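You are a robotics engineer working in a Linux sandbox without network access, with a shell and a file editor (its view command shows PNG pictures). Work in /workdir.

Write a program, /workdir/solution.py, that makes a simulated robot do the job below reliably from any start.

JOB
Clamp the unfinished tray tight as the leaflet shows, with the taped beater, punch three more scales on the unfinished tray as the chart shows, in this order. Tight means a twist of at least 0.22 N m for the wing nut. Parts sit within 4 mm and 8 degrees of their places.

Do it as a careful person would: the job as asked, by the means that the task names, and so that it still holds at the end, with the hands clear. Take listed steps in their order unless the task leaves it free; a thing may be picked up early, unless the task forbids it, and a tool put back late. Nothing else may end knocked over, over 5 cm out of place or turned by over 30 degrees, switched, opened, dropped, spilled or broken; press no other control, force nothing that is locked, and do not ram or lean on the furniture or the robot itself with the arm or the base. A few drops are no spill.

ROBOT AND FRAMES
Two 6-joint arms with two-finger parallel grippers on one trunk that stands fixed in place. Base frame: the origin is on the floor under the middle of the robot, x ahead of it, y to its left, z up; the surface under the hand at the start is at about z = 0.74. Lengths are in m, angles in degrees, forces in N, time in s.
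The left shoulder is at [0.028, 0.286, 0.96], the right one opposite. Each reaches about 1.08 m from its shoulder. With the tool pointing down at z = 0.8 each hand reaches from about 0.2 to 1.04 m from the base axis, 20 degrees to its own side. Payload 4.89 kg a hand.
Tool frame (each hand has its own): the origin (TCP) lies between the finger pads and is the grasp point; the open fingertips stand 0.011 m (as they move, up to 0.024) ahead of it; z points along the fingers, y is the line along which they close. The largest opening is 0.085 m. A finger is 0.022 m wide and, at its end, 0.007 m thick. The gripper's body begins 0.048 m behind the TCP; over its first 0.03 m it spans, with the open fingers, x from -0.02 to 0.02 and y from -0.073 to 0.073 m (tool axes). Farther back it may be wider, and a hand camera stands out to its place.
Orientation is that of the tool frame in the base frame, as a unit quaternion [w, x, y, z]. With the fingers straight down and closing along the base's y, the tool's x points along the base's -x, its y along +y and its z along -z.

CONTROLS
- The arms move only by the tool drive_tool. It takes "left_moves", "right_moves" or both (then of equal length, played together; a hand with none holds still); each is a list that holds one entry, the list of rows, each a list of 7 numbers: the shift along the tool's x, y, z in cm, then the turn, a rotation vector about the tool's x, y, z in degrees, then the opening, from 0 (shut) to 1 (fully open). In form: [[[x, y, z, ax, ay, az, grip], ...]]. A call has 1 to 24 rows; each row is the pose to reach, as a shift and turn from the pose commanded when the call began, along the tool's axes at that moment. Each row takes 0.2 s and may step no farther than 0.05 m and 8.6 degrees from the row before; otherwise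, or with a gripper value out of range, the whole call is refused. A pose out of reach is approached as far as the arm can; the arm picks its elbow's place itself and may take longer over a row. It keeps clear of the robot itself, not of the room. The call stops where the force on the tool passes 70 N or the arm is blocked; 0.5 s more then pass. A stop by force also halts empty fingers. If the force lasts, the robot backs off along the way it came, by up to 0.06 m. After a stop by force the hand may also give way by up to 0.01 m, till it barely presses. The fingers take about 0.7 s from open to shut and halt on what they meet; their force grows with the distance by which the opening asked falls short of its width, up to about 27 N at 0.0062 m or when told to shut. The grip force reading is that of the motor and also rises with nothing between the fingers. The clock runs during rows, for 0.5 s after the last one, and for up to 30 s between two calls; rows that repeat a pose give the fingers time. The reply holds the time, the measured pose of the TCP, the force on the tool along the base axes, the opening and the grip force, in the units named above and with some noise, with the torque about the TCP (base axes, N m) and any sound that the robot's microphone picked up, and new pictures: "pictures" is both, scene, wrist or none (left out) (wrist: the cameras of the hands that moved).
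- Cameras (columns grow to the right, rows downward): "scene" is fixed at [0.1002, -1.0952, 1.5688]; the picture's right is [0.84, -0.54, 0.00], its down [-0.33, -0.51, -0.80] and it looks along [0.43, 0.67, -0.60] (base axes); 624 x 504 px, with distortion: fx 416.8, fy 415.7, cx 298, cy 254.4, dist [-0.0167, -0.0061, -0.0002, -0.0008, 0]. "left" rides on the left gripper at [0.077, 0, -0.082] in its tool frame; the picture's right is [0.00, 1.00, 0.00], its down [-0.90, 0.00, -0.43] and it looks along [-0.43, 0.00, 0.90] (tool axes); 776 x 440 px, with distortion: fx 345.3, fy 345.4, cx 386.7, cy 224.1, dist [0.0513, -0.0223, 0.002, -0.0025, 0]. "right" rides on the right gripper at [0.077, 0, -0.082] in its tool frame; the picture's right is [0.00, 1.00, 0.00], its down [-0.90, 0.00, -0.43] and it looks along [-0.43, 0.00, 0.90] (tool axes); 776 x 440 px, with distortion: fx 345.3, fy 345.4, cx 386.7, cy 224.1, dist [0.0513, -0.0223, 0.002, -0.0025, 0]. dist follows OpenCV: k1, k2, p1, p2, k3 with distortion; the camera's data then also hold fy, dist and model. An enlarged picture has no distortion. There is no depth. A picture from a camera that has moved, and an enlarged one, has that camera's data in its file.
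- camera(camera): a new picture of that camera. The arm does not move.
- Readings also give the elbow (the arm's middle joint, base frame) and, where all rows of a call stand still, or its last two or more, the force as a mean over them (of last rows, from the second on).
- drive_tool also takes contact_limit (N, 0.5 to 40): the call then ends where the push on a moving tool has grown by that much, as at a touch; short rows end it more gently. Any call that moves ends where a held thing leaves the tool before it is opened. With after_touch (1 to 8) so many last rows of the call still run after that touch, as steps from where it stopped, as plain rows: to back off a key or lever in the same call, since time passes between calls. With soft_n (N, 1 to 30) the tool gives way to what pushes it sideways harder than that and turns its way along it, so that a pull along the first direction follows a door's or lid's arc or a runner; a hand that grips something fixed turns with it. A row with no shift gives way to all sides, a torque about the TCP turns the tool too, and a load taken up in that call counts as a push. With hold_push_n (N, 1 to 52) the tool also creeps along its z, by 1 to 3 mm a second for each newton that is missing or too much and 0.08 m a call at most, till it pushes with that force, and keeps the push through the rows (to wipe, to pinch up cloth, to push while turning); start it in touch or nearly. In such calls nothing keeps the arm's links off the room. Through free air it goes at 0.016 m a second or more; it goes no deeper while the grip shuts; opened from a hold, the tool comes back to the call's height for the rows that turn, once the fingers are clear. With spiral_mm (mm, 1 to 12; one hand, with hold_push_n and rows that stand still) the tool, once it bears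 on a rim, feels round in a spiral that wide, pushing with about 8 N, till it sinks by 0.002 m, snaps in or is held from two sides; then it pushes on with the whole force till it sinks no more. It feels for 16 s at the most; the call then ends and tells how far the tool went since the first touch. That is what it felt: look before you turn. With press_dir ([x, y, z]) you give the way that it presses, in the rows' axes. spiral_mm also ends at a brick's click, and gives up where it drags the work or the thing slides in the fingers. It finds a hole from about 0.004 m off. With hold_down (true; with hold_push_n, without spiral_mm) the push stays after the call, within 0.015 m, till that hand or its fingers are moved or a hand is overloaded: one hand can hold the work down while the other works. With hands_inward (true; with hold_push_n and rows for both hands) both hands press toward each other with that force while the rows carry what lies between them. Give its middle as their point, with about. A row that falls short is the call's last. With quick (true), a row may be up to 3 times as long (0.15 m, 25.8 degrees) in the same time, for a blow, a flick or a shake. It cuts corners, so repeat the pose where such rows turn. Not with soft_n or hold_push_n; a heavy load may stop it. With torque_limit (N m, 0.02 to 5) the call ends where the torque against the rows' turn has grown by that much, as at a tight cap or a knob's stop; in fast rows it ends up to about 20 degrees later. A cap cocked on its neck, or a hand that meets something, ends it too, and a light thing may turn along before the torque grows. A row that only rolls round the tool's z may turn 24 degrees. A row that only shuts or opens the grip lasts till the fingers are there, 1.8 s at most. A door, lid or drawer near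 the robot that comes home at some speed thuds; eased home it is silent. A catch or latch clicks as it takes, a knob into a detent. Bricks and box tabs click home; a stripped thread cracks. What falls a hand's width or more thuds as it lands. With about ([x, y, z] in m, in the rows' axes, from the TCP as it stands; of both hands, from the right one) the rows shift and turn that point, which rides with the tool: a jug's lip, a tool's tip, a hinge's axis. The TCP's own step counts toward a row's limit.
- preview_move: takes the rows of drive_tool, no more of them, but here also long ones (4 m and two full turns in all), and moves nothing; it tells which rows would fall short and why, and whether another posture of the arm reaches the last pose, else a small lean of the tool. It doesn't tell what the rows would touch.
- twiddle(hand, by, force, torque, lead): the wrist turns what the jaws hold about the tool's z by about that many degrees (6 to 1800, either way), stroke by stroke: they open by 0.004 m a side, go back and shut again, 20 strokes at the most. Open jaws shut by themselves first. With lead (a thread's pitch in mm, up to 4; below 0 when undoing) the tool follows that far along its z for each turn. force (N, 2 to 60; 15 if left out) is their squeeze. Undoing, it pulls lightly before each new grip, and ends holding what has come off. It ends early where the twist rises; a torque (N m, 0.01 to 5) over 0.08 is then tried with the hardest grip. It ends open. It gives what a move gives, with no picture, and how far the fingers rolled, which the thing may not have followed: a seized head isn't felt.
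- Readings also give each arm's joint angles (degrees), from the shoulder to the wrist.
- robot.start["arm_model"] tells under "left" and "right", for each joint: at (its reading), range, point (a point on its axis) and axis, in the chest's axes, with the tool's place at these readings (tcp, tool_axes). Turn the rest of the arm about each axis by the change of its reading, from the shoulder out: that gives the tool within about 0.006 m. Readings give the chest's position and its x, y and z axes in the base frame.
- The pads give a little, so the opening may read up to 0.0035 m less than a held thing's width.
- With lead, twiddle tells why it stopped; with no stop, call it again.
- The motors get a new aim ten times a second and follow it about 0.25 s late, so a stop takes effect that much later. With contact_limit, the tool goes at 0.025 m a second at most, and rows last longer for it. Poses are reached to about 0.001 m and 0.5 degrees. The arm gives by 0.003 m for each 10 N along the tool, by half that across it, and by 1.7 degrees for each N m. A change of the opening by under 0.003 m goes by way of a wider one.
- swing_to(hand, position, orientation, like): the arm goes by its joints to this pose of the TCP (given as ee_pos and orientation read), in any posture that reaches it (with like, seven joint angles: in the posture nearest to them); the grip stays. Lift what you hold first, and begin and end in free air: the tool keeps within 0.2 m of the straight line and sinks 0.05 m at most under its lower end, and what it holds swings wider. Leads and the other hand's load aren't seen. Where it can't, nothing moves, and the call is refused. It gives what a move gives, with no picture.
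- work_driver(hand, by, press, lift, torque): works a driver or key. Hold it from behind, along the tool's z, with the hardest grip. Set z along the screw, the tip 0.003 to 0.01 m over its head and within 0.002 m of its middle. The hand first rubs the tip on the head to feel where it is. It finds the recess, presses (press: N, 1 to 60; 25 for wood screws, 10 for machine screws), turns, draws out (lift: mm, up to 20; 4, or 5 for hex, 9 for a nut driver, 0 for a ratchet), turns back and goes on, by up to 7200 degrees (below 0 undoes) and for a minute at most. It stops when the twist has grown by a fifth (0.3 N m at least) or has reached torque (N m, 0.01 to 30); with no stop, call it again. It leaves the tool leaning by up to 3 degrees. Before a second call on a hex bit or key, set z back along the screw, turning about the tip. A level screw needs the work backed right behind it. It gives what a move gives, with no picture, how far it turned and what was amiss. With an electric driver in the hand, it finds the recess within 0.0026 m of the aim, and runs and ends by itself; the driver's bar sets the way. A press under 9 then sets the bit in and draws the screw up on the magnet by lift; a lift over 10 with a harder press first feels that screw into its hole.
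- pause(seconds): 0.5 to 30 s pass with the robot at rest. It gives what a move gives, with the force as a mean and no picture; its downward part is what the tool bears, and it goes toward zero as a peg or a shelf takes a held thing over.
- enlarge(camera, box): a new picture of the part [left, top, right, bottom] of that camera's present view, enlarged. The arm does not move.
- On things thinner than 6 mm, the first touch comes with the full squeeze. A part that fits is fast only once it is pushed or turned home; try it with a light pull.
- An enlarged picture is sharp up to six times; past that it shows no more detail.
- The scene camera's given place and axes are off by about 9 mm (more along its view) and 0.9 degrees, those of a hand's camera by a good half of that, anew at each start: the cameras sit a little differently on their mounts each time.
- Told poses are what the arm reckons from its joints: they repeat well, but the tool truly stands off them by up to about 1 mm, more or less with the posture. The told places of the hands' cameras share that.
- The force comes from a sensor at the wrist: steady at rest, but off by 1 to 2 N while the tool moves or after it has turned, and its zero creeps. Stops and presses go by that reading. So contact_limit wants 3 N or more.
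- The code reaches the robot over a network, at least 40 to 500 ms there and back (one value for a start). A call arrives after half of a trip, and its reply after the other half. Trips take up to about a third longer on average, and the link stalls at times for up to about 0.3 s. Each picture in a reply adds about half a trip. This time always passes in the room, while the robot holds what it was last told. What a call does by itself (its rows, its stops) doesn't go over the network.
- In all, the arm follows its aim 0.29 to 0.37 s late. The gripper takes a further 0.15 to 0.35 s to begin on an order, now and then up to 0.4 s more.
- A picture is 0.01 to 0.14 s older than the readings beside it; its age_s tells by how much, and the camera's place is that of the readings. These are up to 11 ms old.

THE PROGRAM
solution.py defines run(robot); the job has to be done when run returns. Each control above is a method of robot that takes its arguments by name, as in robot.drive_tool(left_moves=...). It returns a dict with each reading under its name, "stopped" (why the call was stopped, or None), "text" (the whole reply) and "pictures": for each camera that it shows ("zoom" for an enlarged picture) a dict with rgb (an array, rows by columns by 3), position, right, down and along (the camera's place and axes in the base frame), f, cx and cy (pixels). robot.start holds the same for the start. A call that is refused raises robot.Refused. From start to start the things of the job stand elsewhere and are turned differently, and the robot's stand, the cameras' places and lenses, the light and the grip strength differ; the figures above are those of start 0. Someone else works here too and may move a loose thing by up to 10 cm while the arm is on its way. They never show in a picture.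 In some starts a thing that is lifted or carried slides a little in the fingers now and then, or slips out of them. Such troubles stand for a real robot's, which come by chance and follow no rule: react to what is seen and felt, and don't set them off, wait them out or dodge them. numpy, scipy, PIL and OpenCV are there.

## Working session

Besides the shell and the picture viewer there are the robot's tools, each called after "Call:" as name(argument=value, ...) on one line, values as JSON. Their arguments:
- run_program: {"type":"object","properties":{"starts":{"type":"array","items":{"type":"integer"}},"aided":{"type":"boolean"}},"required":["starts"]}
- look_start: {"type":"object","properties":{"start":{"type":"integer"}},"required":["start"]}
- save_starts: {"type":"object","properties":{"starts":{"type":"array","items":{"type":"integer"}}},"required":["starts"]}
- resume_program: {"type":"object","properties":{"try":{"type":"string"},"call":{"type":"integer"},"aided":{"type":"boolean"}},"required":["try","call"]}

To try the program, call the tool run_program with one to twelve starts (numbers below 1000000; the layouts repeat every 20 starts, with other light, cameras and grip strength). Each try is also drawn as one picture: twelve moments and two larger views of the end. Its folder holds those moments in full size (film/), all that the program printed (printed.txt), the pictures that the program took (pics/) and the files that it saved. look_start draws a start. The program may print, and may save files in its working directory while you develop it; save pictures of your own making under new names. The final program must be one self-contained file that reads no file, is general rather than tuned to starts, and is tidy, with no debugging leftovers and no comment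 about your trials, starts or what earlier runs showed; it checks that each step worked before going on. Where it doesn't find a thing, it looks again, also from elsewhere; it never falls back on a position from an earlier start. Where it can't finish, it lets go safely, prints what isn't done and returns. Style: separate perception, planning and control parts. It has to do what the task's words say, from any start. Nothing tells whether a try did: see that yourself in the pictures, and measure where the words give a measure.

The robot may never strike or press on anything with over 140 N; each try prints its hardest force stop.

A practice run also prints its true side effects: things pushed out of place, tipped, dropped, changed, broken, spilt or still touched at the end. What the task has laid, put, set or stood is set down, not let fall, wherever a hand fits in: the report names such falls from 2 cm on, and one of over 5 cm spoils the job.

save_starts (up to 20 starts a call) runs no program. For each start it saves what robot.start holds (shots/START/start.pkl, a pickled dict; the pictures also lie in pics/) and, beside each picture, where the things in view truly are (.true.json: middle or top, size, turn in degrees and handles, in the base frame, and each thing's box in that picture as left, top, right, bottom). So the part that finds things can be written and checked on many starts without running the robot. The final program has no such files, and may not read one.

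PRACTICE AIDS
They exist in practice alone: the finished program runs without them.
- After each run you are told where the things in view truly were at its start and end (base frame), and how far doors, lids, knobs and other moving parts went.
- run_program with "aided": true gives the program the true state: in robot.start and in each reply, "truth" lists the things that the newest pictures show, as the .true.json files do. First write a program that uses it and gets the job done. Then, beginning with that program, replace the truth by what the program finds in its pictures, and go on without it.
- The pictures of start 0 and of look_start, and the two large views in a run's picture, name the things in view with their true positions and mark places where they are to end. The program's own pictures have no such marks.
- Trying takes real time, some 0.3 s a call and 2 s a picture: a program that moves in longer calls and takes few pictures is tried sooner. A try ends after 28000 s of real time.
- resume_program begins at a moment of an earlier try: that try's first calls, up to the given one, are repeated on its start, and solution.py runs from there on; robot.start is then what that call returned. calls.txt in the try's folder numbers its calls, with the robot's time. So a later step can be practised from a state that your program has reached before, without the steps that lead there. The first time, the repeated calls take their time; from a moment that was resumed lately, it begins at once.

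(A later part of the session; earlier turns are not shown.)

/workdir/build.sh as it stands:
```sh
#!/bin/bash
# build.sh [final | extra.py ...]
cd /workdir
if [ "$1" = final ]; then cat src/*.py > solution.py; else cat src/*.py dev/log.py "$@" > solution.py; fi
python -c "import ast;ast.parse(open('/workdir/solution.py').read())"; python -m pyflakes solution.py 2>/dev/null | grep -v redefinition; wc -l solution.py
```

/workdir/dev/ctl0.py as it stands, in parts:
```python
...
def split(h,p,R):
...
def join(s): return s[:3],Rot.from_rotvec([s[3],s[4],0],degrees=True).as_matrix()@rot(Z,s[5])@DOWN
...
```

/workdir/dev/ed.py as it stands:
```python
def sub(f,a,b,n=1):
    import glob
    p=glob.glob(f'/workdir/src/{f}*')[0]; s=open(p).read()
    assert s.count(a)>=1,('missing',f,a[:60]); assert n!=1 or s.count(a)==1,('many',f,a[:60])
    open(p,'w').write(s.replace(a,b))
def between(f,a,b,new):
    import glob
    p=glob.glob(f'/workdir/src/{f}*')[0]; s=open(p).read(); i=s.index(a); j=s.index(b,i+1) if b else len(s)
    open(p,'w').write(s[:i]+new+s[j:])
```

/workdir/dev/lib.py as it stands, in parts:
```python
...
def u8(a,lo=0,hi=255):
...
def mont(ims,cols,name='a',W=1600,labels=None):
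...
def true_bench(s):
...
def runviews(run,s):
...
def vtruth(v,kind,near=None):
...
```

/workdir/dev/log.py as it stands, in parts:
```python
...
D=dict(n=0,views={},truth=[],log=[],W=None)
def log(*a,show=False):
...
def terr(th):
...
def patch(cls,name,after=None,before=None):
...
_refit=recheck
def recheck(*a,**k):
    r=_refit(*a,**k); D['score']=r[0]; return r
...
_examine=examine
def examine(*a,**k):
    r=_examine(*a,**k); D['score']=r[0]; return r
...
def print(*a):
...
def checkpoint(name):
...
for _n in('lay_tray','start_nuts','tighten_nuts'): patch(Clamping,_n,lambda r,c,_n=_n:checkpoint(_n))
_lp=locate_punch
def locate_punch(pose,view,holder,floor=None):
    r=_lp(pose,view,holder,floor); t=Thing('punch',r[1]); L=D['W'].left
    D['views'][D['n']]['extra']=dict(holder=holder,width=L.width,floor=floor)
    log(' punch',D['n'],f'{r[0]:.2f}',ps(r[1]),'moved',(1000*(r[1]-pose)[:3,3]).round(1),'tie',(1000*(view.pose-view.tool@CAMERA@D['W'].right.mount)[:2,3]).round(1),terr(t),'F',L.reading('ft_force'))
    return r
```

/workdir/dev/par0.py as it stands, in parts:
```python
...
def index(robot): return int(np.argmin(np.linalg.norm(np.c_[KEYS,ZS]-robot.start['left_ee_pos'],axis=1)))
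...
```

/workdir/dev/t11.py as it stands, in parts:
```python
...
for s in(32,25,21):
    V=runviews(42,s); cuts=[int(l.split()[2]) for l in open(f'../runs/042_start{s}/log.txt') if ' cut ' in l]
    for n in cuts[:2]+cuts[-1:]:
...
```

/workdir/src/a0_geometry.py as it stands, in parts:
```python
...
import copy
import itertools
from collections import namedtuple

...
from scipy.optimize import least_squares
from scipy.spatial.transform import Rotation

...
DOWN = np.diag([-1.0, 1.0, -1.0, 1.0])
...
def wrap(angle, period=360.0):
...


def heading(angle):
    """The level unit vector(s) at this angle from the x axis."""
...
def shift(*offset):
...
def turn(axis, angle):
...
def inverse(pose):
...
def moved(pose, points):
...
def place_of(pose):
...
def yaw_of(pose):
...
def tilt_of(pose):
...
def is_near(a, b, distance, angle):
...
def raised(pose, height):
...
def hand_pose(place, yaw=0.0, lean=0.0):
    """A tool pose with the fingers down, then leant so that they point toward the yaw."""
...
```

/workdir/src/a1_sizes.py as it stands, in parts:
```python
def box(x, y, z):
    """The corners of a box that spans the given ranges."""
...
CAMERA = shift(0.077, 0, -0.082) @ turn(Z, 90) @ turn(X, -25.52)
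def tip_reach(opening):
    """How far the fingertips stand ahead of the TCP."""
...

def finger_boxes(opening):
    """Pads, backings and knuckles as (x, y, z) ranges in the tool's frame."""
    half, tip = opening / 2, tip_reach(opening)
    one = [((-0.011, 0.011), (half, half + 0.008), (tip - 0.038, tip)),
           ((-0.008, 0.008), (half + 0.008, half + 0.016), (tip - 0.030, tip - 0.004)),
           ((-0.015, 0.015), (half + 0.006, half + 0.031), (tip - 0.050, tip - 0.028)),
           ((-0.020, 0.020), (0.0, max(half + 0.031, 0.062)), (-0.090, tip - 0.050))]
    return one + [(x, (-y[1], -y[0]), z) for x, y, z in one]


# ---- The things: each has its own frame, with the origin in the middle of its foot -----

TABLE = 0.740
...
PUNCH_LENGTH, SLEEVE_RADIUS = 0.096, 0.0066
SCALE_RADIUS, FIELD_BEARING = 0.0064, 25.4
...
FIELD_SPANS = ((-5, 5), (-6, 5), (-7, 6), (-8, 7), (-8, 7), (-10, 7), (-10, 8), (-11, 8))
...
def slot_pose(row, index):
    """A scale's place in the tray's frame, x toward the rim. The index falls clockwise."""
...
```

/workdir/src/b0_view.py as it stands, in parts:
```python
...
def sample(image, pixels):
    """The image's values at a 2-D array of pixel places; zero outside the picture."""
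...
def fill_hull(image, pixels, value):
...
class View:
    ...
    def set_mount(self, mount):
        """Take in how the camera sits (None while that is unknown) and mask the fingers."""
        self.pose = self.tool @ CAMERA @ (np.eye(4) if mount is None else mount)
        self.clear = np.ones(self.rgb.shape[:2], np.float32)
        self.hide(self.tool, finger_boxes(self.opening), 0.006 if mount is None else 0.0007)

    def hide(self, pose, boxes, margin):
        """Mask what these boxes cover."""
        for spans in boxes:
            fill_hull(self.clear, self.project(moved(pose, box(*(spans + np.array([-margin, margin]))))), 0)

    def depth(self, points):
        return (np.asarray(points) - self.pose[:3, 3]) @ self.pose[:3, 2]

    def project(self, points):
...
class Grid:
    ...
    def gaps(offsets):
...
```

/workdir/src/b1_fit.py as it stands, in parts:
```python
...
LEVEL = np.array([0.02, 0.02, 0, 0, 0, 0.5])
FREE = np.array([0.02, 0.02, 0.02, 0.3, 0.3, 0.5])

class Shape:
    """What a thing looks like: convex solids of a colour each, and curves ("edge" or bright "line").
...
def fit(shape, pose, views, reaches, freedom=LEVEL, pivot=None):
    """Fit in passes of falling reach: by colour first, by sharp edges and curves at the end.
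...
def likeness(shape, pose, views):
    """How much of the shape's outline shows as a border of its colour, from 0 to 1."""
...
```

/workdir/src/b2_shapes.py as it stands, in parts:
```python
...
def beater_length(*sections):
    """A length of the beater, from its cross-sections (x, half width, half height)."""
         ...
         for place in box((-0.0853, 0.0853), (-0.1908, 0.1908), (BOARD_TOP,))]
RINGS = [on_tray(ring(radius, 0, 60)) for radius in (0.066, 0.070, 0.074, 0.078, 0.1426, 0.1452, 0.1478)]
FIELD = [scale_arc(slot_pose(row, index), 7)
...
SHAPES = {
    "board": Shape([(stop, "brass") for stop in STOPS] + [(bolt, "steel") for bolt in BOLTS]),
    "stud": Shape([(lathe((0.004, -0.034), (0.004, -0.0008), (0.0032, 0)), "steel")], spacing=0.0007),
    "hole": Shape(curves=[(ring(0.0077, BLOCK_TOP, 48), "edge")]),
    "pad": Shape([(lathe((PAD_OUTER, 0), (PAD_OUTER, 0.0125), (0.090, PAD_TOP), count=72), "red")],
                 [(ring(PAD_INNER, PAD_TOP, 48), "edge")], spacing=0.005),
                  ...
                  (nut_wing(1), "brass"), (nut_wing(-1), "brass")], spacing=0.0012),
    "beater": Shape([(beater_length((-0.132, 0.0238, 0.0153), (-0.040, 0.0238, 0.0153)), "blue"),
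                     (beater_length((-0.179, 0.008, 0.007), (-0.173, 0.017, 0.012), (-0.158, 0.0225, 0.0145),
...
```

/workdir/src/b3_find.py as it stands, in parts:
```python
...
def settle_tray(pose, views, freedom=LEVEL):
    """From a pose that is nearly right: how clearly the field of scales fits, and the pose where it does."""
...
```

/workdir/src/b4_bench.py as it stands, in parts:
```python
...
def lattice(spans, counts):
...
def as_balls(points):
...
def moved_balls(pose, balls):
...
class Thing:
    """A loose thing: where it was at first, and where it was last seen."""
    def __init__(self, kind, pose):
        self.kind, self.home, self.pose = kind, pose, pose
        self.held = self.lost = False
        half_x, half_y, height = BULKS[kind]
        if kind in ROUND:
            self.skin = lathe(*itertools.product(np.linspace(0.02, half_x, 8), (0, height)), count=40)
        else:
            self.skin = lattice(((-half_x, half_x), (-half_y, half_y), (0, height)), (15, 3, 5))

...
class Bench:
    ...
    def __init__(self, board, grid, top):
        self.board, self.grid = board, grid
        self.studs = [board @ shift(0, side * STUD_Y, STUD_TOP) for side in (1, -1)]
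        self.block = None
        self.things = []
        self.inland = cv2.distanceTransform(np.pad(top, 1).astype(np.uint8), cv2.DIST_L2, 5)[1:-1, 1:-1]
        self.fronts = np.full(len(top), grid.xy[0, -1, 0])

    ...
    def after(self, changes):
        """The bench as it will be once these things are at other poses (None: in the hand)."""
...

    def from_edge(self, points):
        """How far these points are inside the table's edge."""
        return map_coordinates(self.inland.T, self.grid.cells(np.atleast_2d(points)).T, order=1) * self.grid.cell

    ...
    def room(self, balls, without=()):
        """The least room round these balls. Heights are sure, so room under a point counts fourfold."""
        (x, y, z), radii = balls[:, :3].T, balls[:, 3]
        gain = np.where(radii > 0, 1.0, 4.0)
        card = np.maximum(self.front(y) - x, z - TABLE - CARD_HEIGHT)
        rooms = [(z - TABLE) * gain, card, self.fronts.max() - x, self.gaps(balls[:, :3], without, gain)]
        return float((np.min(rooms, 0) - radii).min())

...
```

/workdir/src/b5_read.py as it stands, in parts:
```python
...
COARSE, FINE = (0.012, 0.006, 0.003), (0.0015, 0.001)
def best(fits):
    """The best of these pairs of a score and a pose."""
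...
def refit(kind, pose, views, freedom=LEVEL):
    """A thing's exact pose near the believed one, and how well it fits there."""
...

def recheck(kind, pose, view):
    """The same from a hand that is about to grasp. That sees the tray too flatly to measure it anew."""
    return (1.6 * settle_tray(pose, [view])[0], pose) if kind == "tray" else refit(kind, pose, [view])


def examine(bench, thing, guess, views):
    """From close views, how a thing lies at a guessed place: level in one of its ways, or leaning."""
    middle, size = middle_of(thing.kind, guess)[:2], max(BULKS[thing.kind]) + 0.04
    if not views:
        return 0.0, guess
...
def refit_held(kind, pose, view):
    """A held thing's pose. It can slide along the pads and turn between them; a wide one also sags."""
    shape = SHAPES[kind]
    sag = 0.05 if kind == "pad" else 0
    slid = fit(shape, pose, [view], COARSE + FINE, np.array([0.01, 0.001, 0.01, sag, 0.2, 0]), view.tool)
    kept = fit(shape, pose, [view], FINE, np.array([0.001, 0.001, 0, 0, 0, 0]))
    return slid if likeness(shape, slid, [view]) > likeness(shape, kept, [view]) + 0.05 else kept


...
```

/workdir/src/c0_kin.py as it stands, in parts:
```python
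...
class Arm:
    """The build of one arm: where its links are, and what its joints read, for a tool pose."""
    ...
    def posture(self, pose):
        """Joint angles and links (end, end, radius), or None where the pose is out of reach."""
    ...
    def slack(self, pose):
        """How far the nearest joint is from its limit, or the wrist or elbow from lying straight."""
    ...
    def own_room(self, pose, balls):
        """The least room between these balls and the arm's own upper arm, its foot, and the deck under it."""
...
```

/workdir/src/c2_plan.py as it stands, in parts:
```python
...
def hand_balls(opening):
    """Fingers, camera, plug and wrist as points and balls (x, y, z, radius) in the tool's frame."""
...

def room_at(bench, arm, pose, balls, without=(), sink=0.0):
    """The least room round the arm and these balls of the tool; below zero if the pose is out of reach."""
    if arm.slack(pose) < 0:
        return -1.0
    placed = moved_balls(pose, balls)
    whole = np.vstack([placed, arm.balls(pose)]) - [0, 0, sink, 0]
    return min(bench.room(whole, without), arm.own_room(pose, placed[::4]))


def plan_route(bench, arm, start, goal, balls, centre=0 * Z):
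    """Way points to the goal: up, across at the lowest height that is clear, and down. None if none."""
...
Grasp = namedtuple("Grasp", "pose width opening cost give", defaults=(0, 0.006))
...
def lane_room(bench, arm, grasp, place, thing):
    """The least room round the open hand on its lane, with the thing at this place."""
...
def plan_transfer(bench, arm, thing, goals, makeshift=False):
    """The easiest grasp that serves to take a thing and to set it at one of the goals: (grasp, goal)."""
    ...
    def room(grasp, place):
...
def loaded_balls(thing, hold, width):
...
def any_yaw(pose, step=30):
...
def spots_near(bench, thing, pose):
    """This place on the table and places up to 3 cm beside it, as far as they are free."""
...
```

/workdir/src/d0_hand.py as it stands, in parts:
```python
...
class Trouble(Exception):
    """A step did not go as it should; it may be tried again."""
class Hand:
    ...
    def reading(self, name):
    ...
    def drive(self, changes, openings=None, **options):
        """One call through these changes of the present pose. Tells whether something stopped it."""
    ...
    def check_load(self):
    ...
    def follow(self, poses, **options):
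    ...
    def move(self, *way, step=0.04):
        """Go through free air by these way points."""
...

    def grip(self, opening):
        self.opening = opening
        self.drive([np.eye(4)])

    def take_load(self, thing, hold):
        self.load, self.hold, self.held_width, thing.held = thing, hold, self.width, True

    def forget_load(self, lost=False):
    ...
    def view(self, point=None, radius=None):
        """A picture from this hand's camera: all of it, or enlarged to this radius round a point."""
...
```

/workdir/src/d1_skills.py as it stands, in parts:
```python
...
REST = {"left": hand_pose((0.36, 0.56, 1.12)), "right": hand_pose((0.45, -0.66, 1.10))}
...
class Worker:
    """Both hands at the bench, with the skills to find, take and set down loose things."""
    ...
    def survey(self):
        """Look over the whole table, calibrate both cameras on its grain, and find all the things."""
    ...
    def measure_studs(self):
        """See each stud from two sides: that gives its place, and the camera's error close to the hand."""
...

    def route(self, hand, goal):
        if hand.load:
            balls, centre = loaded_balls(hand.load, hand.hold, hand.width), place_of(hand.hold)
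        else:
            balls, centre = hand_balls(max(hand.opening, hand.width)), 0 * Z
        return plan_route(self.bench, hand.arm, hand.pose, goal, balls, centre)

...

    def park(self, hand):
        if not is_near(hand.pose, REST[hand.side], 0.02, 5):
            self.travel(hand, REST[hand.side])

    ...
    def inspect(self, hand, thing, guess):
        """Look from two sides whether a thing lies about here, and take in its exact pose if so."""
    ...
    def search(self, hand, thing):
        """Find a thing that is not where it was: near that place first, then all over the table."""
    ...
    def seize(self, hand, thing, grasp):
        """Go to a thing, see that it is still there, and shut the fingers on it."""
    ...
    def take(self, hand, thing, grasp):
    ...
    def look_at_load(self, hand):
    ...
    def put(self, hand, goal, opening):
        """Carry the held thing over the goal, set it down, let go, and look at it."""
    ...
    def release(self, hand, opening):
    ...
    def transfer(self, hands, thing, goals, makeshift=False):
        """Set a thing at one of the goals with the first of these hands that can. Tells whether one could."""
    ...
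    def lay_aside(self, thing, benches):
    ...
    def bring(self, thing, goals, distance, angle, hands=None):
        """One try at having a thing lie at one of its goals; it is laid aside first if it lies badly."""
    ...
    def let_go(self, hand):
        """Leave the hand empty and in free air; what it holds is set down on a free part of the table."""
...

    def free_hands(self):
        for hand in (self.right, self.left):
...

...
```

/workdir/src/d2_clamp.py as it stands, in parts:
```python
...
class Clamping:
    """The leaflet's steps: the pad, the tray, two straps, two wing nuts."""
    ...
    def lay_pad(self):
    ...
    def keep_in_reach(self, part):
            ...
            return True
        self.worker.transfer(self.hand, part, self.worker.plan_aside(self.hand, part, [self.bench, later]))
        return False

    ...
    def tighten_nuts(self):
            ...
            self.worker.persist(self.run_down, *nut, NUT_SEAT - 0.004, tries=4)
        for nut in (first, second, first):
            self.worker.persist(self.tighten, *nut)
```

View /workdir/view/a.png

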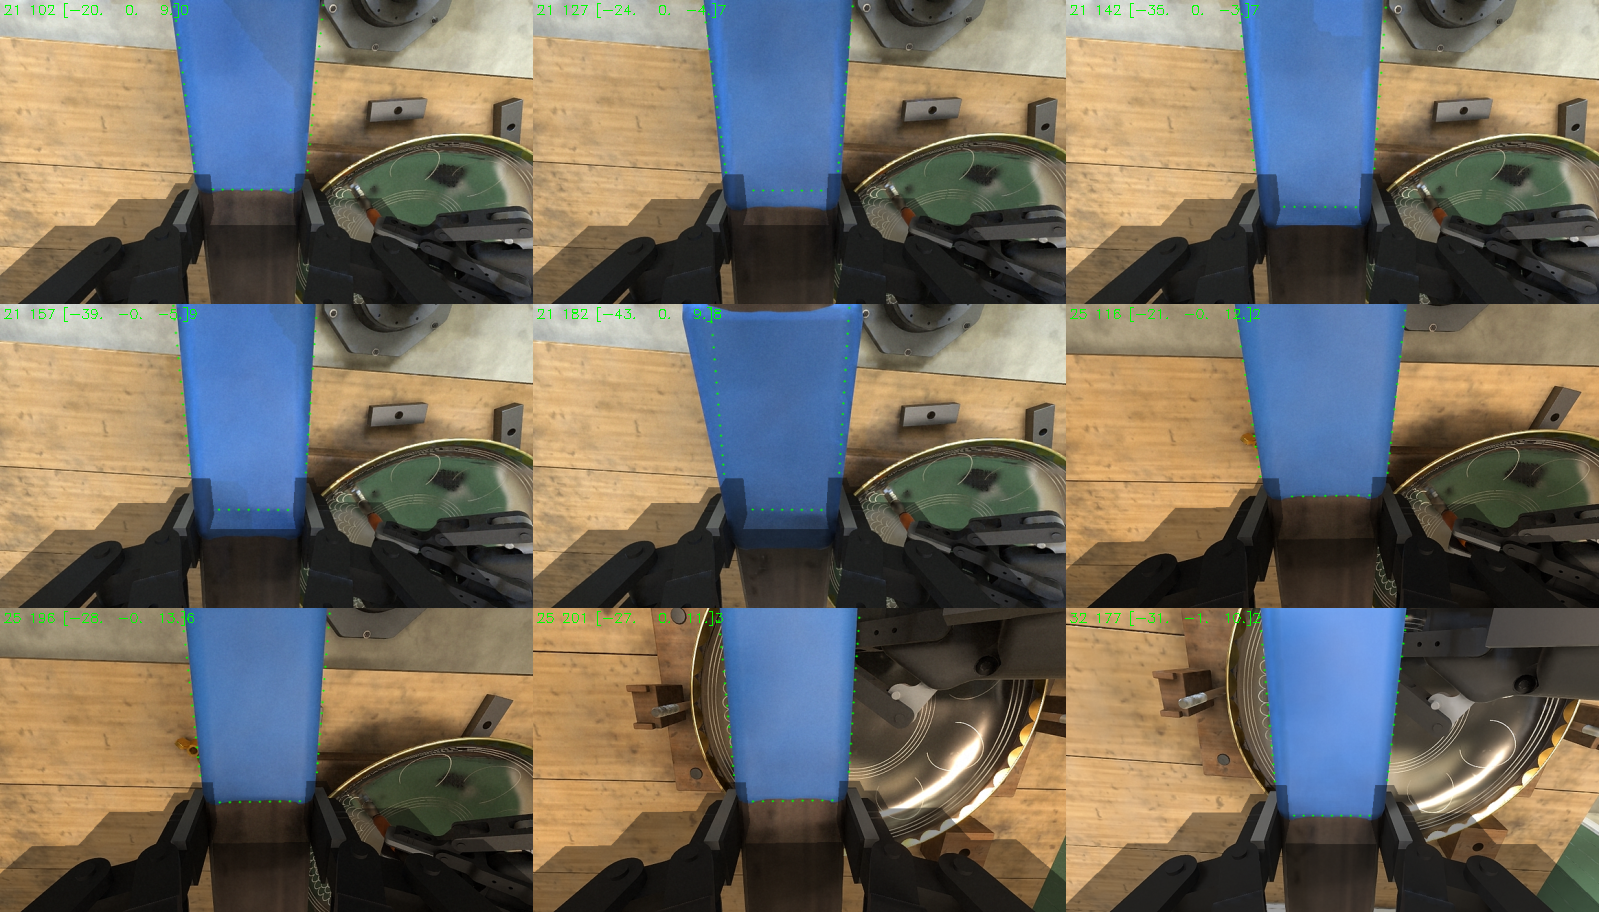

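```bash
cd /workdir/dev; export OMP_NUM_THREADS=1; python - <<'E'
from ed import *
between('a1','def finger_boxes','# ---- The things','''def finger_solids(opening):
    """The corners of the pads, backings, knuckles and links in the tool's frame."""
    half, tip = opening / 2, tip_reach(opening)
    one = [box((-0.011, 0.011), (half, half + 0.008), (tip - 0.038, tip)),
           box((-0.008, 0.008), (half + 0.008, half + 0.016), (tip - 0.030, tip - 0.004)),
           box((-0.015, 0.015), (half + 0.006, half + 0.031), (tip - 0.050, tip - 0.028)),
           np.vstack([box((-0.020, 0.020), (half + 0.002, half + 0.031), (tip - 0.048,)),
                      box((-0.020, 0.020), (0.007, 0.063 + 0.22 * half), (-0.090, -0.075))])]
    return one + [corners * [1, -1, 1] for corners in one]


''')
sub('b0','''finger_boxes(self.opening), 0.006 if mount is None else 0.0007)''','''finger_solids(self.opening), 0.006 if mount is None else 0.0007)''')
between('b0','    def hide(self','    def depth','''    def hide(self, pose, solids, margin):
        """Mask what these convex solids cover."""
        for corners in solids:
            grown = (corners[:, None] + box(*[(-margin, margin)] * 3)).reshape(-1, 3)
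            fill_hull(self.clear, self.project(moved(pose, grown)), 0)

''')
from lib import *
ims=[];lab=[]; seen=set()
for r,s in((42,32),(40,20),(40,22)):
  V=runviews(r,s)
  for n,v in V.items():
    k=(round(v.opening,2),v.side)
    if k in seen or n<24 or v.focal[0]>1100: continue
    seen.add(k); im=u8(255*(v.rgb/255)**.6); c=cv2.findContours((v.clear>0).astype(np.uint8),cv2.RETR_LIST,1)[0]; cv2.drawContours(im,c,-1,(0,255,0),1); ims.append(im); lab.append(f'{s} {n} {v.opening}')
mont(ims[:6],3,labels=lab)
E
```

```text
(no output)
```

View /workdir/view/a.png

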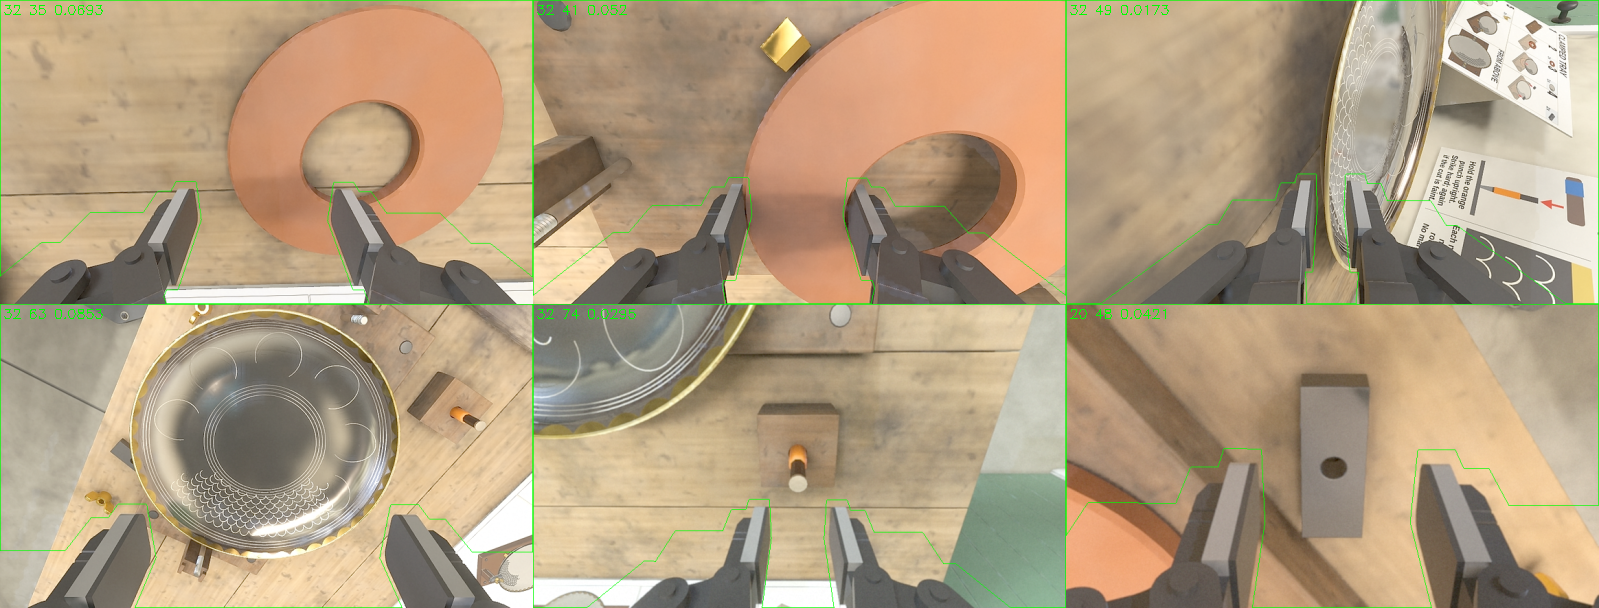

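```bash
cd /workdir/dev; export OMP_NUM_THREADS=1; python - <<'E'
from ed import *
sub('a1','(tip - 0.030, tip - 0.004)','(tip - 0.040, tip - 0.007)')
sub('a1','(half + 0.006, half + 0.031), (tip - 0.050, tip - 0.028)','(half + 0.006, half + 0.028), (tip - 0.052, tip - 0.035)')
sub('a1','(tip - 0.048,)','(tip - 0.051,)')
open('/workdir/src/b6_cuts.py','w').write('''# ---- The tools at work, and their cuts -------------------------------------------------


def tie_to_tray(view, tray):
    """Shift a view so that the chasing shows exactly where the tray is believed to be."""
    seen = fit(SHAPES["chasing"], tray, [view], (0.0025, 0.0015, 0.0008), np.array([0.003, 0.003, 0, 0, 0, 0]))
    view.pose = tray @ inverse(seen) @ view.pose


def locate_beater(pose, view):
    """How well the held beater's tape fits, and the beater's pose, however a blow has turned it."""
    starts = [view.tool @ shift(slide, 0, 0) @ turn(Y, pitch) @ inverse(view.tool) @ pose
              for pitch in (0, -12, 12, -25, 25) for slide in (0, -0.015)]
    fits = [fit(SHAPES["tape"], start, [view], COARSE + FINE, BETWEEN_PADS, view.tool) for start in starts]
    return best((likeness(SHAPES["tape"], pose, [view]), pose) for pose in fits)


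def locate_punch(pose, view, slot):
    """How well the punch that stands near a slot fits the other hand's view, and its pose."""
    pose = raised(pose, slot[2, 3] - pose[2, 3])
    starts = [shift(slide * slot[:3, 0]) @ pose for slide in (0, -0.005, 0.005)]
    freedom = np.array([0.006, 0.0015, 0, 0.02, 0.15, 0])
    fits = [fit(SHAPES["punch"], start, [view], (0.005, 0.003, *FINE), freedom, slot) for start in starts]
    return best((likeness(SHAPES["punch"], pose, [view]), pose) for pose in fits)


def cut_width(view, slot):
    """The width of the bright arc near a slot, taken at its flanks; zero if there is none."""
    def profiles(centres, angles, offsets):
        arcs = (SCALE_RADIUS + offsets)[:, None] * heading(angles)[:, None]
        points = moved(slot, centres[:, None, None] + arcs)
        return sample(grey, view.project(points.reshape(len(centres), -1, 3))).reshape(points.shape[:3])

    grey = view.rgb.mean(2)
    centres = lattice(((-0.003, 0.003), (-0.003, 0.003), (0, 0)), (41, 41, 1))
    levels = profiles(centres, np.linspace(-75, 75, 31), np.array([-9, -2, 0, 2, 9]) / 1e4)
    ridges = np.median(levels[..., 1:4].mean(2) - levels[..., ::4].max(2), axis=1)
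    if ridges.max() < 8:
        return 0.0
    offsets = np.linspace(-0.001, 0.001, 41)
    levels = profiles(centres[[ridges.argmax()]], np.r_[-74.0:-39:2, 40:75:2], offsets)[0]
    levels -= np.percentile(levels, 15, axis=1, keepdims=True)
    return float(np.median((levels > levels.max(1, keepdims=True) / 2).mean(1)) * np.ptp(offsets))


''')
sub('b2','''    "beater": Shape([(beater_length((-0.132, 0.0238, 0.0153), (-0.040, 0.0238, 0.0153)), "blue"),''','''    "tape": Shape([(TAPE, "blue")]),
    "beater": Shape([(TAPE, "blue"),''')
sub('b2','''RINGS = [''','''TAPE = beater_length((-0.132, 0.0238, 0.0153), (-0.040, 0.0238, 0.0153))
RINGS = [''')
sub('b1','''FREE = np.array''','''BETWEEN_PADS = np.array([0.01, 0.001, 0.01, 0, 0.2, 0])
FREE = np.array''')
from lib import *
for s in(32,25,21):
    V=runviews(42,s); L=open(f'../runs/042_start{s}/log.txt').readlines(); cuts=[int(l.split()[2]) for l in L if ' cut ' in l]
    for n in cuts:
        o=[]
        for k in(n,n+1):
            v=V[k]; tray=[p for kd,p in v.things if kd=='tray'][0]; tie_to_tray(v,tray); f=FIELD_SPANS[2][0]
            o+=[1000*cut_width(v,tray@slot_pose(2,f+d)) for d in(-2,-1,0)]
        print(s,n,np.round(o,2))
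    for n in [int(l.split()[2]) for l in L if ' load ' in l and 'beater' in l]:
        v=V[n]; p=[p for k,p in v.things if k=='beater'][0]; t=vtruth(v,'beater'); t0=time.time(); sc,p=locate_beater(p,v)
        print('  ',n,round(sc,2),(1000*(moved(p,.015*Z)-t['centre'])@v.tool[:3,:3]).round(1),round(tilt_of(p),1),t['tilt'],round(time.time()-t0,1))
E
```

```text
32 105 [0.   0.27 0.78 0.   0.32 0.88]
32 119 [0.   0.68 0.78 0.   0.73 0.88]
32 133 [0.   0.68 0.78 0.   0.73 0.88]
32 147 [0.   0.68 0.78 0.   0.73 0.83]
32 166 [0.   0.68 0.78 0.   0.73 0.88]
32 185 [0.   0.68 0.78 0.   0.73 0.85]
   97 0.85 [ 0.2 -0.3  0.5] 0.2 0 0.1
   111 0.85 [0.1 0.4 0.4] 0.2 0 0.2
   125 0.85 [ 0.3 -0.   0.5] 0.8 1 0.2
   139 0.85 [-0.1 -0.1  1.2] 1.1 1 0.1
   158 0.86 [-0.4 -0.3  0.8] 2.2 2 0.2
   172 0.86 [-0.3 -0.3  1.5] 2.0 2 0.2
   177 0.86 [-0.1  0.3  2.5] 1.2 2 0.2
25 124 [0.   0.24 0.78 0.   0.29 0.83]
25 138 [0.   0.24 0.78 0.   0.29 0.83]
25 157 [0.   0.34 0.78 0.   0.49 0.83]
25 176 [0.   0.34 0.78 0.   0.46 0.83]
25 190 [0.   0.59 0.78 0.   0.78 0.83]
25 209 [0.   0.54 0.78 0.   0.73 0.83]
   116 0.85 [ 0.6 -0.1  0.6] 1.5 2 0.2
   130 0.85 [-0.3 -0.2  1.5] 0.6 0 0.2
   149 0.84 [-0.1 -0.6  1.3] 2.6 2 0.2
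   168 0.84 [ 0.4 -0.7  1.5] 1.6 1 0.2
   182 0.84 [-0.2  0.   0.9] 3.8 3 0.2
   196 0.84 [ 0.3 -0.2  1. ] 6.2 6 0.2
   201 0.84 [ 0.3 -0.5  1.5] 2.2 3 0.2
21 111 [0.   0.24 0.78 0.   0.24 0.83]
21 136 [0.   0.68 0.78 0.   0.73 0.83]
21 151 [0.   0.68 0.8  0.   0.71 0.83]
21 166 [0.   0.68 0.78 0.   0.68 0.83]
   102 0.85 [-0.6 -1.   2.3] 0.6 0 0.2
   127 0.85 [-0.4 -1.2  1.6] 6.8 7 0.2
   142 0.85 [-0.8 -1.6  2.5] 6.2 7 0.2
   157 0.85 [-0.3 -0.8  2.6] 8.6 9 0.2
   182 0.85 [-1.  -2.1  3. ] 8.9 8 0.2
```

```bash
cd /workdir/dev; export OMP_NUM_THREADS=1; cat > ../src/d3_punch.py <<'E'
# ---- Punching the scales ---------------------------------------------------------------

ROWS = (1, 2, 3)
PUNCH_GRASP = Grasp(hand_pose(0.060 * Z, 0, 55) @ shift(0, 0, -0.012), 0.0122, 0.034)
FREE_SIDE = -45
STRIKING_SPOT, BUTT_SPOT = 0.08, -0.12
SWING = np.array([0.294, 0.147, 0, 0.147]) - 0.082
BLOWS = 3


def beater_over(slot, spot):
    """The level beater, across the left hand and a little away from it, with this spot on the punch."""
    return slot @ turn(Z, 90) @ shift(-spot, -0.006, PUNCH_LENGTH)


def lookout(slot):
    """Where the right hand's camera sees the punch past the beater."""
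    return slot @ hand_pose((0.115, -0.018, 0.153), 90)


class Punching:
    """The chart's steps. The left hand stands the punch on the tray, the right one swings the beater."""

    def __init__(self, worker):
        self.worker, self.bench, self.left, self.right = worker, worker.bench, worker.left, worker.right
        self.tray, self.punch, self.beater = map(self.bench.one, ("tray", "punch", "beater"))
        self.waiting = self.bench.board @ hand_pose((0.03, -0.45, 0.10), -20)
        self.first_holds = {}

    def take_beater(self):
        hand, beater = self.right, self.beater
        if beater.lost:
            self.worker.search(hand, beater)
        if not beater.handled:
            beater.home = beater.pose
        plan = plan_transfer(self.bench, hand.arm, beater, [self.waiting @ DOWN])
        if plan is None:
            self.worker.lay_aside(beater, [self.bench])
            raise Trouble("the beater lay badly")
        self.worker.take(hand, beater, plan[0])
        self.first_holds[hand] = hand.hold
        self.worker.travel(hand, self.waiting)

    def lay_beater_back(self):
        hand = self.right
        grasp = Grasp(inverse(hand.hold), hand.width, hand.width + 0.012)
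        for spot in spots_near(self.bench, self.beater, self.beater.home):
            if lane_room(self.bench, hand.arm, grasp, spot, self.beater) > 0:
                return self.worker.put(hand, spot, grasp.opening)
        raise Trouble("there is no room to lay the beater back")

    def twist_punch(self, yaw):
        """Turn the punch in its block, pinched at its head, till its round side faces this way."""
        hand, change = self.left, wrap(yaw - yaw_of(self.punch.pose))
        if abs(change) > 8:
            flat = 45 * round((-30 - change / 2 - yaw_of(self.punch.pose)) / 45)
            self.worker.seize(hand, self.punch, Grasp(hand_pose(0.098 * Z, flat), 0.011, 0.03))
            hand.move(hand.pose @ turn(Z, -change))
            self.worker.release(hand, 0.03)

    def take_punch(self):
        hand = self.left
        self.twist_punch(FREE_SIDE)
        self.worker.take(hand, self.punch, PUNCH_GRASP)
        self.first_holds[hand] = hand.hold
        hand.move(raised(hand.pose, 0.05), step=0.012)

    def stand_punch_back(self):
        self.worker.put(self.left, self.punch.home @ turn(Z, FREE_SIDE), PUNCH_GRASP.opening)

    def house_punch(self):
        """One try at having the punch stand in its block, wherever it has got to."""
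        home = self.punch.home
        if self.punch.lost:
            self.worker.inspect(self.right, self.punch, home @ turn(Z, FREE_SIDE))
        return self.worker.bring(self.punch, any_yaw(home, 45), 0.005, 30, (self.left, self.right))

    def take_tools(self):
        if not self.left.load:
            self.worker.persist(self.house_punch)
            self.take_beater()
            self.take_punch()

    def put_tools_down(self):
        """Put both tools back; failing that, set them down where there is room."""
        if self.left.load and self.right.load:
            with contextlib.suppress(Trouble):
                self.worker.travel(self.right, self.waiting)
        for hand, put_back in ((self.left, self.stand_punch_back), (self.right, self.lay_beater_back)):
            with contextlib.suppress(Trouble):
                if hand.load:
                    put_back()
            self.worker.free_hands((hand,))

    def punch_stands(self, slot, distance):
        """Look past the beater whether the punch stands upright and this near to a slot."""
        hand = self.right
        if not is_near(hand.pose, lookout(slot), 0.005, 2):
            hand.move(lookout(slot))
        view = hand.view(place_of(slot) + 0.045 * Z, 0.05)
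        view.hide(self.beater.pose, [self.beater.skin], 0.002)
        view.hide(self.left.pose, finger_solids(self.left.width), 0.001)
        tie_to_tray(view, self.tray.pose)
        score, pose = locate_punch(self.punch.pose, view, slot)
        hold = inverse(self.left.pose) @ pose
        if score < 0.0 or not is_near(inverse(hold), inverse(self.first_holds[self.left]), 0.010, 12):
            raise Trouble("the punch has slid in the fingers")
        self.punch.pose, self.left.hold = pose, hold
        return is_near(pose, slot, distance, 3)

    def stand_punch(self, slot):
        """Stand the punch upright on a slot, lightly pressed on, and see that it is truly there."""
        hand = self.left
        for height in (0.014, 0.004, 0.004, 0.004, 0.004):
            standing = slot @ inverse(hand.hold)
            hand.move(raised(hand.pose, 0.004), raised(standing, height), step=0.012)
            hand.settle()
            if not hand.follow([raised(standing, z) for z in np.arange(height, -0.008, -0.0011)], contact_limit=3.0):
                raise Trouble("the punch does not meet the tray")
            hand.follow([raised(hand.pose, -0.001)])
            if self.punch_stands(slot, 0.0007):
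                return
        raise Trouble("the punch does not come to stand on its place")

    def press_beater(self, slot, spot):
        """Level the beater between the fingers by easing this spot of it onto the punch."""
        hand = self.right
        press = beater_over(slot, spot) @ inverse(self.first_holds[hand])
        above = raised(press, 0.12)
        hand.move(raised(hand.pose, above[2, 3] - hand.pose[2, 3]), above, press, press, raised(press, 0.04))

    def strike(self, slot):
        """One blow. It knocks the beater's head up between the fingers, so its butt is pressed back after."""
        hand = self.right
        self.worker.look_at_load(hand)
        if not is_near(inverse(hand.hold), inverse(self.first_holds[hand]), 0.022, 14):
            raise Trouble("the beater has slid in the fingers")
        contact = beater_over(slot, STRIKING_SPOT) @ inverse(hand.hold)
        swing = [raised(contact, height) @ turn(Y, -150 * height) for height in SWING]
        hand.move(raised(hand.pose, 0.03), swing[0])
        hand.settle()
        self.left.check_load()
        if hand.follow(swing[1:], quick=True):
            raise Trouble("the blow was stopped")
        self.left.check_load()
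        self.press_beater(slot, BUTT_SPOT)
        hand.move(lookout(slot))

    def is_cut(self, slot, neighbour):
        """Lift the punch and look whether the cut is as wide as that of the finished scale beside it."""
        hand = self.left
        hand.move(raised(slot, 0.03) @ inverse(hand.hold), step=0.015)
        view = hand.view((place_of(slot) + place_of(neighbour)) / 2, 0.014)
        tie_to_tray(view, self.tray.pose)
        return cut_width(view, slot) > 0.72 * max(cut_width(view, neighbour), 0.00075)

    def cut_scale(self, slot, neighbour):
        self.take_tools()
        self.worker.travel(self.left, raised(slot, 0.03) @ inverse(self.left.hold))
        self.worker.travel(self.right, lookout(slot))
        for _ in range(3):
            if self.is_cut(slot, neighbour):
                return True
            for blow in range(BLOWS):
                if blow == 0 or not self.punch_stands(slot, 0.0012):
                    self.stand_punch(slot)
                self.strike(slot)
        if not self.is_cut(slot, neighbour):
            raise Trouble("the cut stays faint")
        return True

    def punch_scale(self, row):
        """Add a scale at the clockwise end of a row."""
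        last = FIELD_SPANS[row][0]
        slots = [self.tray.pose @ slot_pose(row, index) for index in (last - 1, last)]
        self.worker.persist(self.cut_scale, *slots, recover=self.put_tools_down)

    def tools_are_home(self):
        if not self.house_punch():
            return False
        self.twist_punch(yaw_of(self.punch.home))
        return self.worker.bring(self.beater, spots_near(self.bench, self.beater, self.beater.home), 0.012, 10)

    def put_tools_back(self):
        self.put_tools_down()
        self.worker.persist(self.tools_are_home)


E
cat > ../src/d9_job.py <<'E'
# ---- The job ---------------------------------------------------------------------------

STEPS = ("lay the pad", "lay the tray", "lay the straps", "start the wing nuts", "tighten the wing nuts",
         "punch the first scale", "punch the second scale", "punch the third scale", "put the tools back")


def look_over(worker):
    worker.survey()
    for thing in worker.bench.things:
        if thing.lost:
            worker.search(worker.right, thing)
    worker.measure_studs()
    return True


def actions(worker):
    """What is done for each of the steps."""
    clamping, punching = Clamping(worker), Punching(worker)
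    return [clamping.lay_pad, clamping.lay_tray, clamping.lay_straps, clamping.start_nuts, clamping.tighten_nuts,
            *(functools.partial(punching.punch_scale, row) for row in ROWS), punching.put_tools_back]


def run(robot):
    worker, undone = Worker(robot), list(STEPS)
    try:
        worker.persist(look_over, worker, tries=3)
        for action in actions(worker):
            action()
            undone.pop(0)
    except Trouble as trouble:
        print(f"Giving up: {trouble}.")
    finally:
        worker.stand_back()
        print(f"Not done: {', '.join(undone)}." if undone else "The tray is clamped and three scales are punched.")
E
python - <<'E'
from ed import *
sub('a0','import itertools\n','import functools\nimport itertools\n')
sub('a0','from scipy.spatial.transform','from scipy.spatial.distance import cdist\nfrom scipy.spatial.transform')
sub('b4','self.held = self.lost = False','self.held = self.handled = self.lost = False')
sub('b4','''        self.things = []
''','''        self.things = []
        self.other_arm = np.zeros((0, 4))
''')
sub('b4','''        rooms = [(z - TABLE) * gain, card, self.fronts.max() - x, self.gaps(balls[:, :3], without, gain)]''','''        arm = (cdist(balls[:, :3], self.other_arm[:, :3]) - self.other_arm[:, 3]).min(1, initial=np.inf)
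        rooms = [(z - TABLE) * gain, card, self.fronts.max() - x, arm, self.gaps(balls[:, :3], without, gain)]''')
sub('b4','''    def from_edge(''','''    def with_arm(self, balls):
        """The bench with the other arm over it."""
        crowded = copy.copy(self)
        crowded.other_arm = balls
        return crowded

    def from_edge(''')
between('b5','def recheck','def examine','''def recheck(kind, pose, view):
    """The same from a hand that is about to grasp. One that leans far sees too flatly to measure anew."""
    if kind == "tray":
        return 1.6 * settle_tray(pose, [view])[0], pose
    score, seen = refit(kind, pose, [view])
    return score, pose if tilt_of(view.tool) < 135 and is_near(seen, pose, 0.005, 10) else seen


''')
sub('b5','''    shape = SHAPES[kind]
    sag = 0.05 if kind == "pad" else 0
    slid = fit(shape, pose, [view], COARSE + FINE, np.array([0.01, 0.001, 0.01, sag, 0.2, 0]), view.tool)
''','''    if kind == "beater":
        return locate_beater(pose, view)
    shape = SHAPES[kind]
    sag = np.array([0, 0, 0, 0.05 * (kind == "pad"), 0, 0])
    slid = fit(shape, pose, [view], COARSE + FINE, BETWEEN_PADS + sag, view.tool)
''')
sub('b6','''"""How well the held beater's tape fits, and the beater's pose, however a blow has turned it."""''','''"""The held beater's pose, by its tape, however a blow has turned it."""''')
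sub('b6','''return best((likeness(SHAPES["tape"], pose, [view]), pose) for pose in fits)''','''return max(fits, key=lambda pose: likeness(SHAPES["tape"], pose, [view]))''')
sub('d0','''    def grip(self''','''    def settle(self):
        self.drive([np.eye(4)])

    def grip(self''')
sub('d0','''        self.opening = opening
        self.drive([np.eye(4)])
''','''        self.opening = opening
        self.settle()
''')
sub('d0','''        self.load, self.hold, self.held_width, thing.held = thing, hold, self.width, True
''','''        self.load, self.hold, self.held_width = thing, hold, self.width
        thing.held = thing.handled = True
''')
sub('c2','''def room_at(''','''def arm_bulk(arm, pose, load):
    """An arm with its hand and load as a few balls, for the other arm to keep clear of."""
    hand = np.array([(0, 0, 0, 0.035), (0, 0, -0.035, 0.045), (0, 0, -0.08, 0.06), (0.077, 0, -0.09, 0.025)])
    held = [as_balls(moved(load.pose, load.skin[::7]))] if load else []
    return np.vstack([arm.balls(pose), moved_balls(pose, hand), *held])


def room_at(''')
between('d1','    def route(','    def park(','''    def other(self, hand):
        return self.left if hand is self.right else self.right

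    def route(self, hand, goal):
        if hand.load:
            balls, centre = loaded_balls(hand.load, hand.hold, hand.width), place_of(hand.hold)
        else:
            balls, centre = hand_balls(max(hand.opening, hand.width)), 0 * Z
        bench, other = self.bench, self.other(hand)
        if other.load:
            bench = bench.with_arm(arm_bulk(other.arm, other.pose, other.load))
        return plan_route(bench, hand.arm, hand.pose, goal, balls, centre)

    def travel(self, hand, goal):
        """Go to the goal by a clear route. The other hand gets out of the way first, if it is empty."""
        if not self.other(hand).load and goal is not REST[hand.side]:
            self.park(self.other(hand))
        way = self.route(hand, goal)
        if way is None:
            raise Trouble(f"there is no clear way for the {hand.side} hand")
        hand.move(*way[:-1])
        if not is_near(way[-2], goal, 0.001, 1):
            hand.move(goal, step=0.025)

''')
between('d1','    def free_hands(',None,'''    def free_hands(self, hands=None):
        for hand in hands or (self.right, self.left):
            with contextlib.suppress(Trouble):
                self.let_go(hand)

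    def stand_back(self):
        """End with both hands empty and clear of the work."""
        if self.bench:
            self.free_hands()
            for hand in (self.right, self.left):
                with contextlib.suppress(Trouble):
                    self.park(hand)

    def persist(self, step, *arguments, tries=8, recover=None):
        """Try a step till it tells that it is done; after trouble, free the hands first."""
        for _ in range(tries):
            try:
                if step(*arguments):
                    return
            except Trouble as trouble:
                print(f"Trying again: {trouble}.")
                (recover or self.free_hands)()
        raise Trouble("it did not work in several tries")


''')
sub('d2','''self.worker.transfer(self.hand, part, self.worker.plan_aside(self.hand, part, [self.bench, later]))''','''self.worker.lay_aside(part, [self.bench, later])''')
sub('d2','''        for nut in (first, second, first):
            self.worker.persist(self.tighten, *nut)
''','''        for nut in (first, second, first):
            self.worker.persist(self.tighten, *nut)
        self.worker.persist(self.tray_sits, self.bench.one("tray"), tries=2)

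    def tray_sits(self, tray):
        self.worker.inspect(self.hand, tray, self.tray_seat)
        return not tray.lost and is_near(tray.pose, self.tray_seat, 0.004, 8)
''')
s=open('log.py').read()
s=s[:s.index('_lp=locate_punch')]+'''_lp=locate_punch
def locate_punch(pose,view,slot):
    r=_lp(pose,view,slot); t=Thing('punch',r[1]); L=D['W'].left
    D['views'][D['n']]['extra']=dict(holder=L.pose,width=L.width,slot=slot)
    log(' punch',D['n'],f'{r[0]:.2f}','off',(1000*(inverse(slot)@r[1])[:3,3]).round(1),'moved',(1000*(r[1]-pose)[:3,3]@slot[:3,:3]).round(1),'tie',(1000*(view.pose-view.tool@CAMERA@D['W'].right.mount)[:2,3]).round(1),terr(t),'F',L.reading('ft_force'))
    return r
_cw=cut_width
def cut_width(v,s):
    r=_cw(v,s); log(' cut',D['n'],f'{r*1000:.2f}'); return r
patch(Punching,'strike',lambda r,p,s:log('strike',D['n'],r or ''))
patch(Punching,'take_tools',lambda r,p:checkpoint('tools%d'%D['n']))
'''
open('log.py','w').write(s)
E
cat > t10.py <<'E'
from lib import *
seen=set()
for s in range(20):
    b,st=true_bench(s); key=(round(b.board[0,3],2),round(b.board[1,3],2))
    if key in seen: continue
    seen.add(key); R,L=Arm('right',st),Arm('left',st); o=[]
    tray=b.one('tray'); b=b.after({tray:b.board@shift(0,0,.044)@turn(Z,-90),**{t:None for t in b.things if t.kind in('nut','strap','pad')}})
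    for row in ROWS:
        slot=b.one('tray').pose@slot_pose(row,FIELD_SPANS[row][0]-1); G=hand_pose((-.02,0,.025))
        for pit in(0,-12,12):
            P=[raised(beater_over(slot,.08)@G@turn(Y,pit),h)@turn(Y,-150*h) for h in SWING]+[beater_over(slot,-.12)@G,raised(beater_over(slot,-.12)@G,.12),lookout(slot),b.board@hand_pose((.03,-.45,.1),-20)]
            o.append([R.slack(p) for p in P]+[L.slack(slot@PUNCH_GRASP.pose)]+[1000*R.own_room(p,moved_balls(p,np.vstack([hand_balls(.047),as_balls(moved(inverse(G),b.one('beater').skin))]))) if R.posture(p) else -1 for p in P])
    print(key,np.min(o,0).round().astype(int))
E
python t10.py
```

```text
(np.float64(0.46), np.float64(-0.13)) [ 28  27  17  27  31  44  17  29  17 200  99  10  99 158 211  60 157]
(np.float64(0.46), np.float64(-0.23)) [ 29  17   7  17  28  41  14  36  17 147  88  10  88 158 166 -25 158]
(np.float64(0.5), np.float64(-0.08)) [ 28  36  27  36  41  52  24  35  18 200  99  52  99 208 211 123 207]
(np.float64(0.55), np.float64(-0.18)) [ 29  29  23  29  43  55  25  47  17 200 115 102 115 258 258 114 258]
(np.float64(0.46), np.float64(-0.18)) [ 28  21  12  21  29  42  15  32  17 193  99  10  99 158 186  10 158]
(np.float64(0.5), np.float64(-0.18)) [ 29  25  17  25  36  48  19  40  17 200  99  52  99 208 211  62 208]
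(np.float64(0.4), np.float64(-0.08)) [ 28  30  18  30  28  41  16  20  17 200  99  10  99 108 207  79 107]
(np.float64(0.46), np.float64(-0.08)) [ 28  33  22  33  34  46  19  27  17 200  99  10  99 158 211 112 157]
(np.float64(0.55), np.float64(-0.13)) [ 28  34  28  34  45  56  26  45  17 200 115 102 115 257 257 123 257]
(np.float64(0.55), np.float64(-0.08)) [ 28  40  33  40  48  59  29  42  18 200 115 102 115 258 258 123 257]
(np.float64(0.5), np.float64(-0.13)) [ 28  30  22  30  38  50  21  37  17 200  99  52  99 208 211 102 208]
```

```bash
cd /workdir/dev; export OMP_NUM_THREADS=1; python - <<'E'
from ed import *
sub('d3','return slot @ hand_pose((0.115, -0.018, 0.153), 90)','return slot @ turn(Z, -30) @ hand_pose((0.115, -0.018, 0.153), 90)')
E
python t10.py | sed 's/np.float64//g' | head -8
cat > x2.py <<'E'
def quick_setup(w):
    c=Clamping(w); c.lay_pad(); w.persist(w.bring,w.bench.one('tray'),[c.tray_seat],.011,5)
def spins(w,p,ks):
    L=w.left
    for k in ks:
        p.twist_punch(FREE_SIDE+45*k); p.punch.pose=p.punch.pose@turn(Z,-45*k); p.take_punch()
        for h in(0,.06):
            if h: L.move(raised(L.pose,h))
            L.view(place_of(p.punch.pose)+.014*Z,.022); D['views'][D['n']]['extra']=dict(spin=k); log('spin',D['n'],k)
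        p.stand_punch_back(); p.punch.pose=p.punch.pose@turn(Z,45*k)
def experiment(robot):
    key=int(round(robot.start['left_ee_pos'][2]*1e4))+int(round(robot.start['right_ee_pos'][2]*1e4))
    w=Worker(robot); w.persist(look_over,w,tries=3); A=actions(w)
    if key%2:
        print('clamp')
        for a in A[:5]: a()
    else:
        print('punch'); quick_setup(w)
        for a in A[5:7]+A[8:]: a()
        spins(w,A[8].__self__,[(key//2)%8,(key//2+3)%8])
    w.stand_back()
E
cd ..; ./build.sh dev/x2.py; python - <<'E'
import pickle
for s in list(range(20)):
    d=pickle.load(open(f'/workdir/shots/{s}/start.pkl','rb')); key=int(round(d['left_ee_pos'][2]*1e4))+int(round(d['right_ee_pos'][2]*1e4)); print(s,key%2,(key//2)%8,end=' | ')
E
```

```text
((0.46), (-0.13)) [ 28  27  17  27  31  44  18  29  17 200  99  10  99 158 211 119 157]
((0.46), (-0.23)) [ 29  17   7  17  28  41  13  36  17 147  88  10  88 158 166  62 158]
((0.5), (-0.08)) [ 28  36  27  36  41  52  25  35  18 200  99  52  99 208 211 123 207]
((0.55), (-0.18)) [ 29  29  23  29  43  55  24  47  17 200 115 102 115 258 258 131 258]
((0.46), (-0.18)) [ 28  21  12  21  29  42  15  32  17 193  99  10  99 158 186  85 158]
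((0.5), (-0.18)) [ 29  25  17  25  36  48  19  40  17 200  99  52  99 208 211 123 208]
((0.4), (-0.08)) [ 28  30  18  30  28  41  18  20  17 200  99  10  99 108 207 123 107]
((0.46), (-0.08)) [ 28  33  22  33  34  46  21  27  17 200  99  10  99 158 211 123 157]
2180 solution.py
0 1 4 | 1 1 5 | 2 0 7 | 3 1 2 | 4 1 5 | 5 1 1 | 6 0 7 | 7 0 2 | 8 0 1 | 9 0 1 | 10 0 0 | 11 1 7 | 12 0 6 | 13 1 6 | 14 0 1 | 15 1 1 | 16 1 3 | 17 0 1 | 18 1 0 | 19 1 0 | 
```

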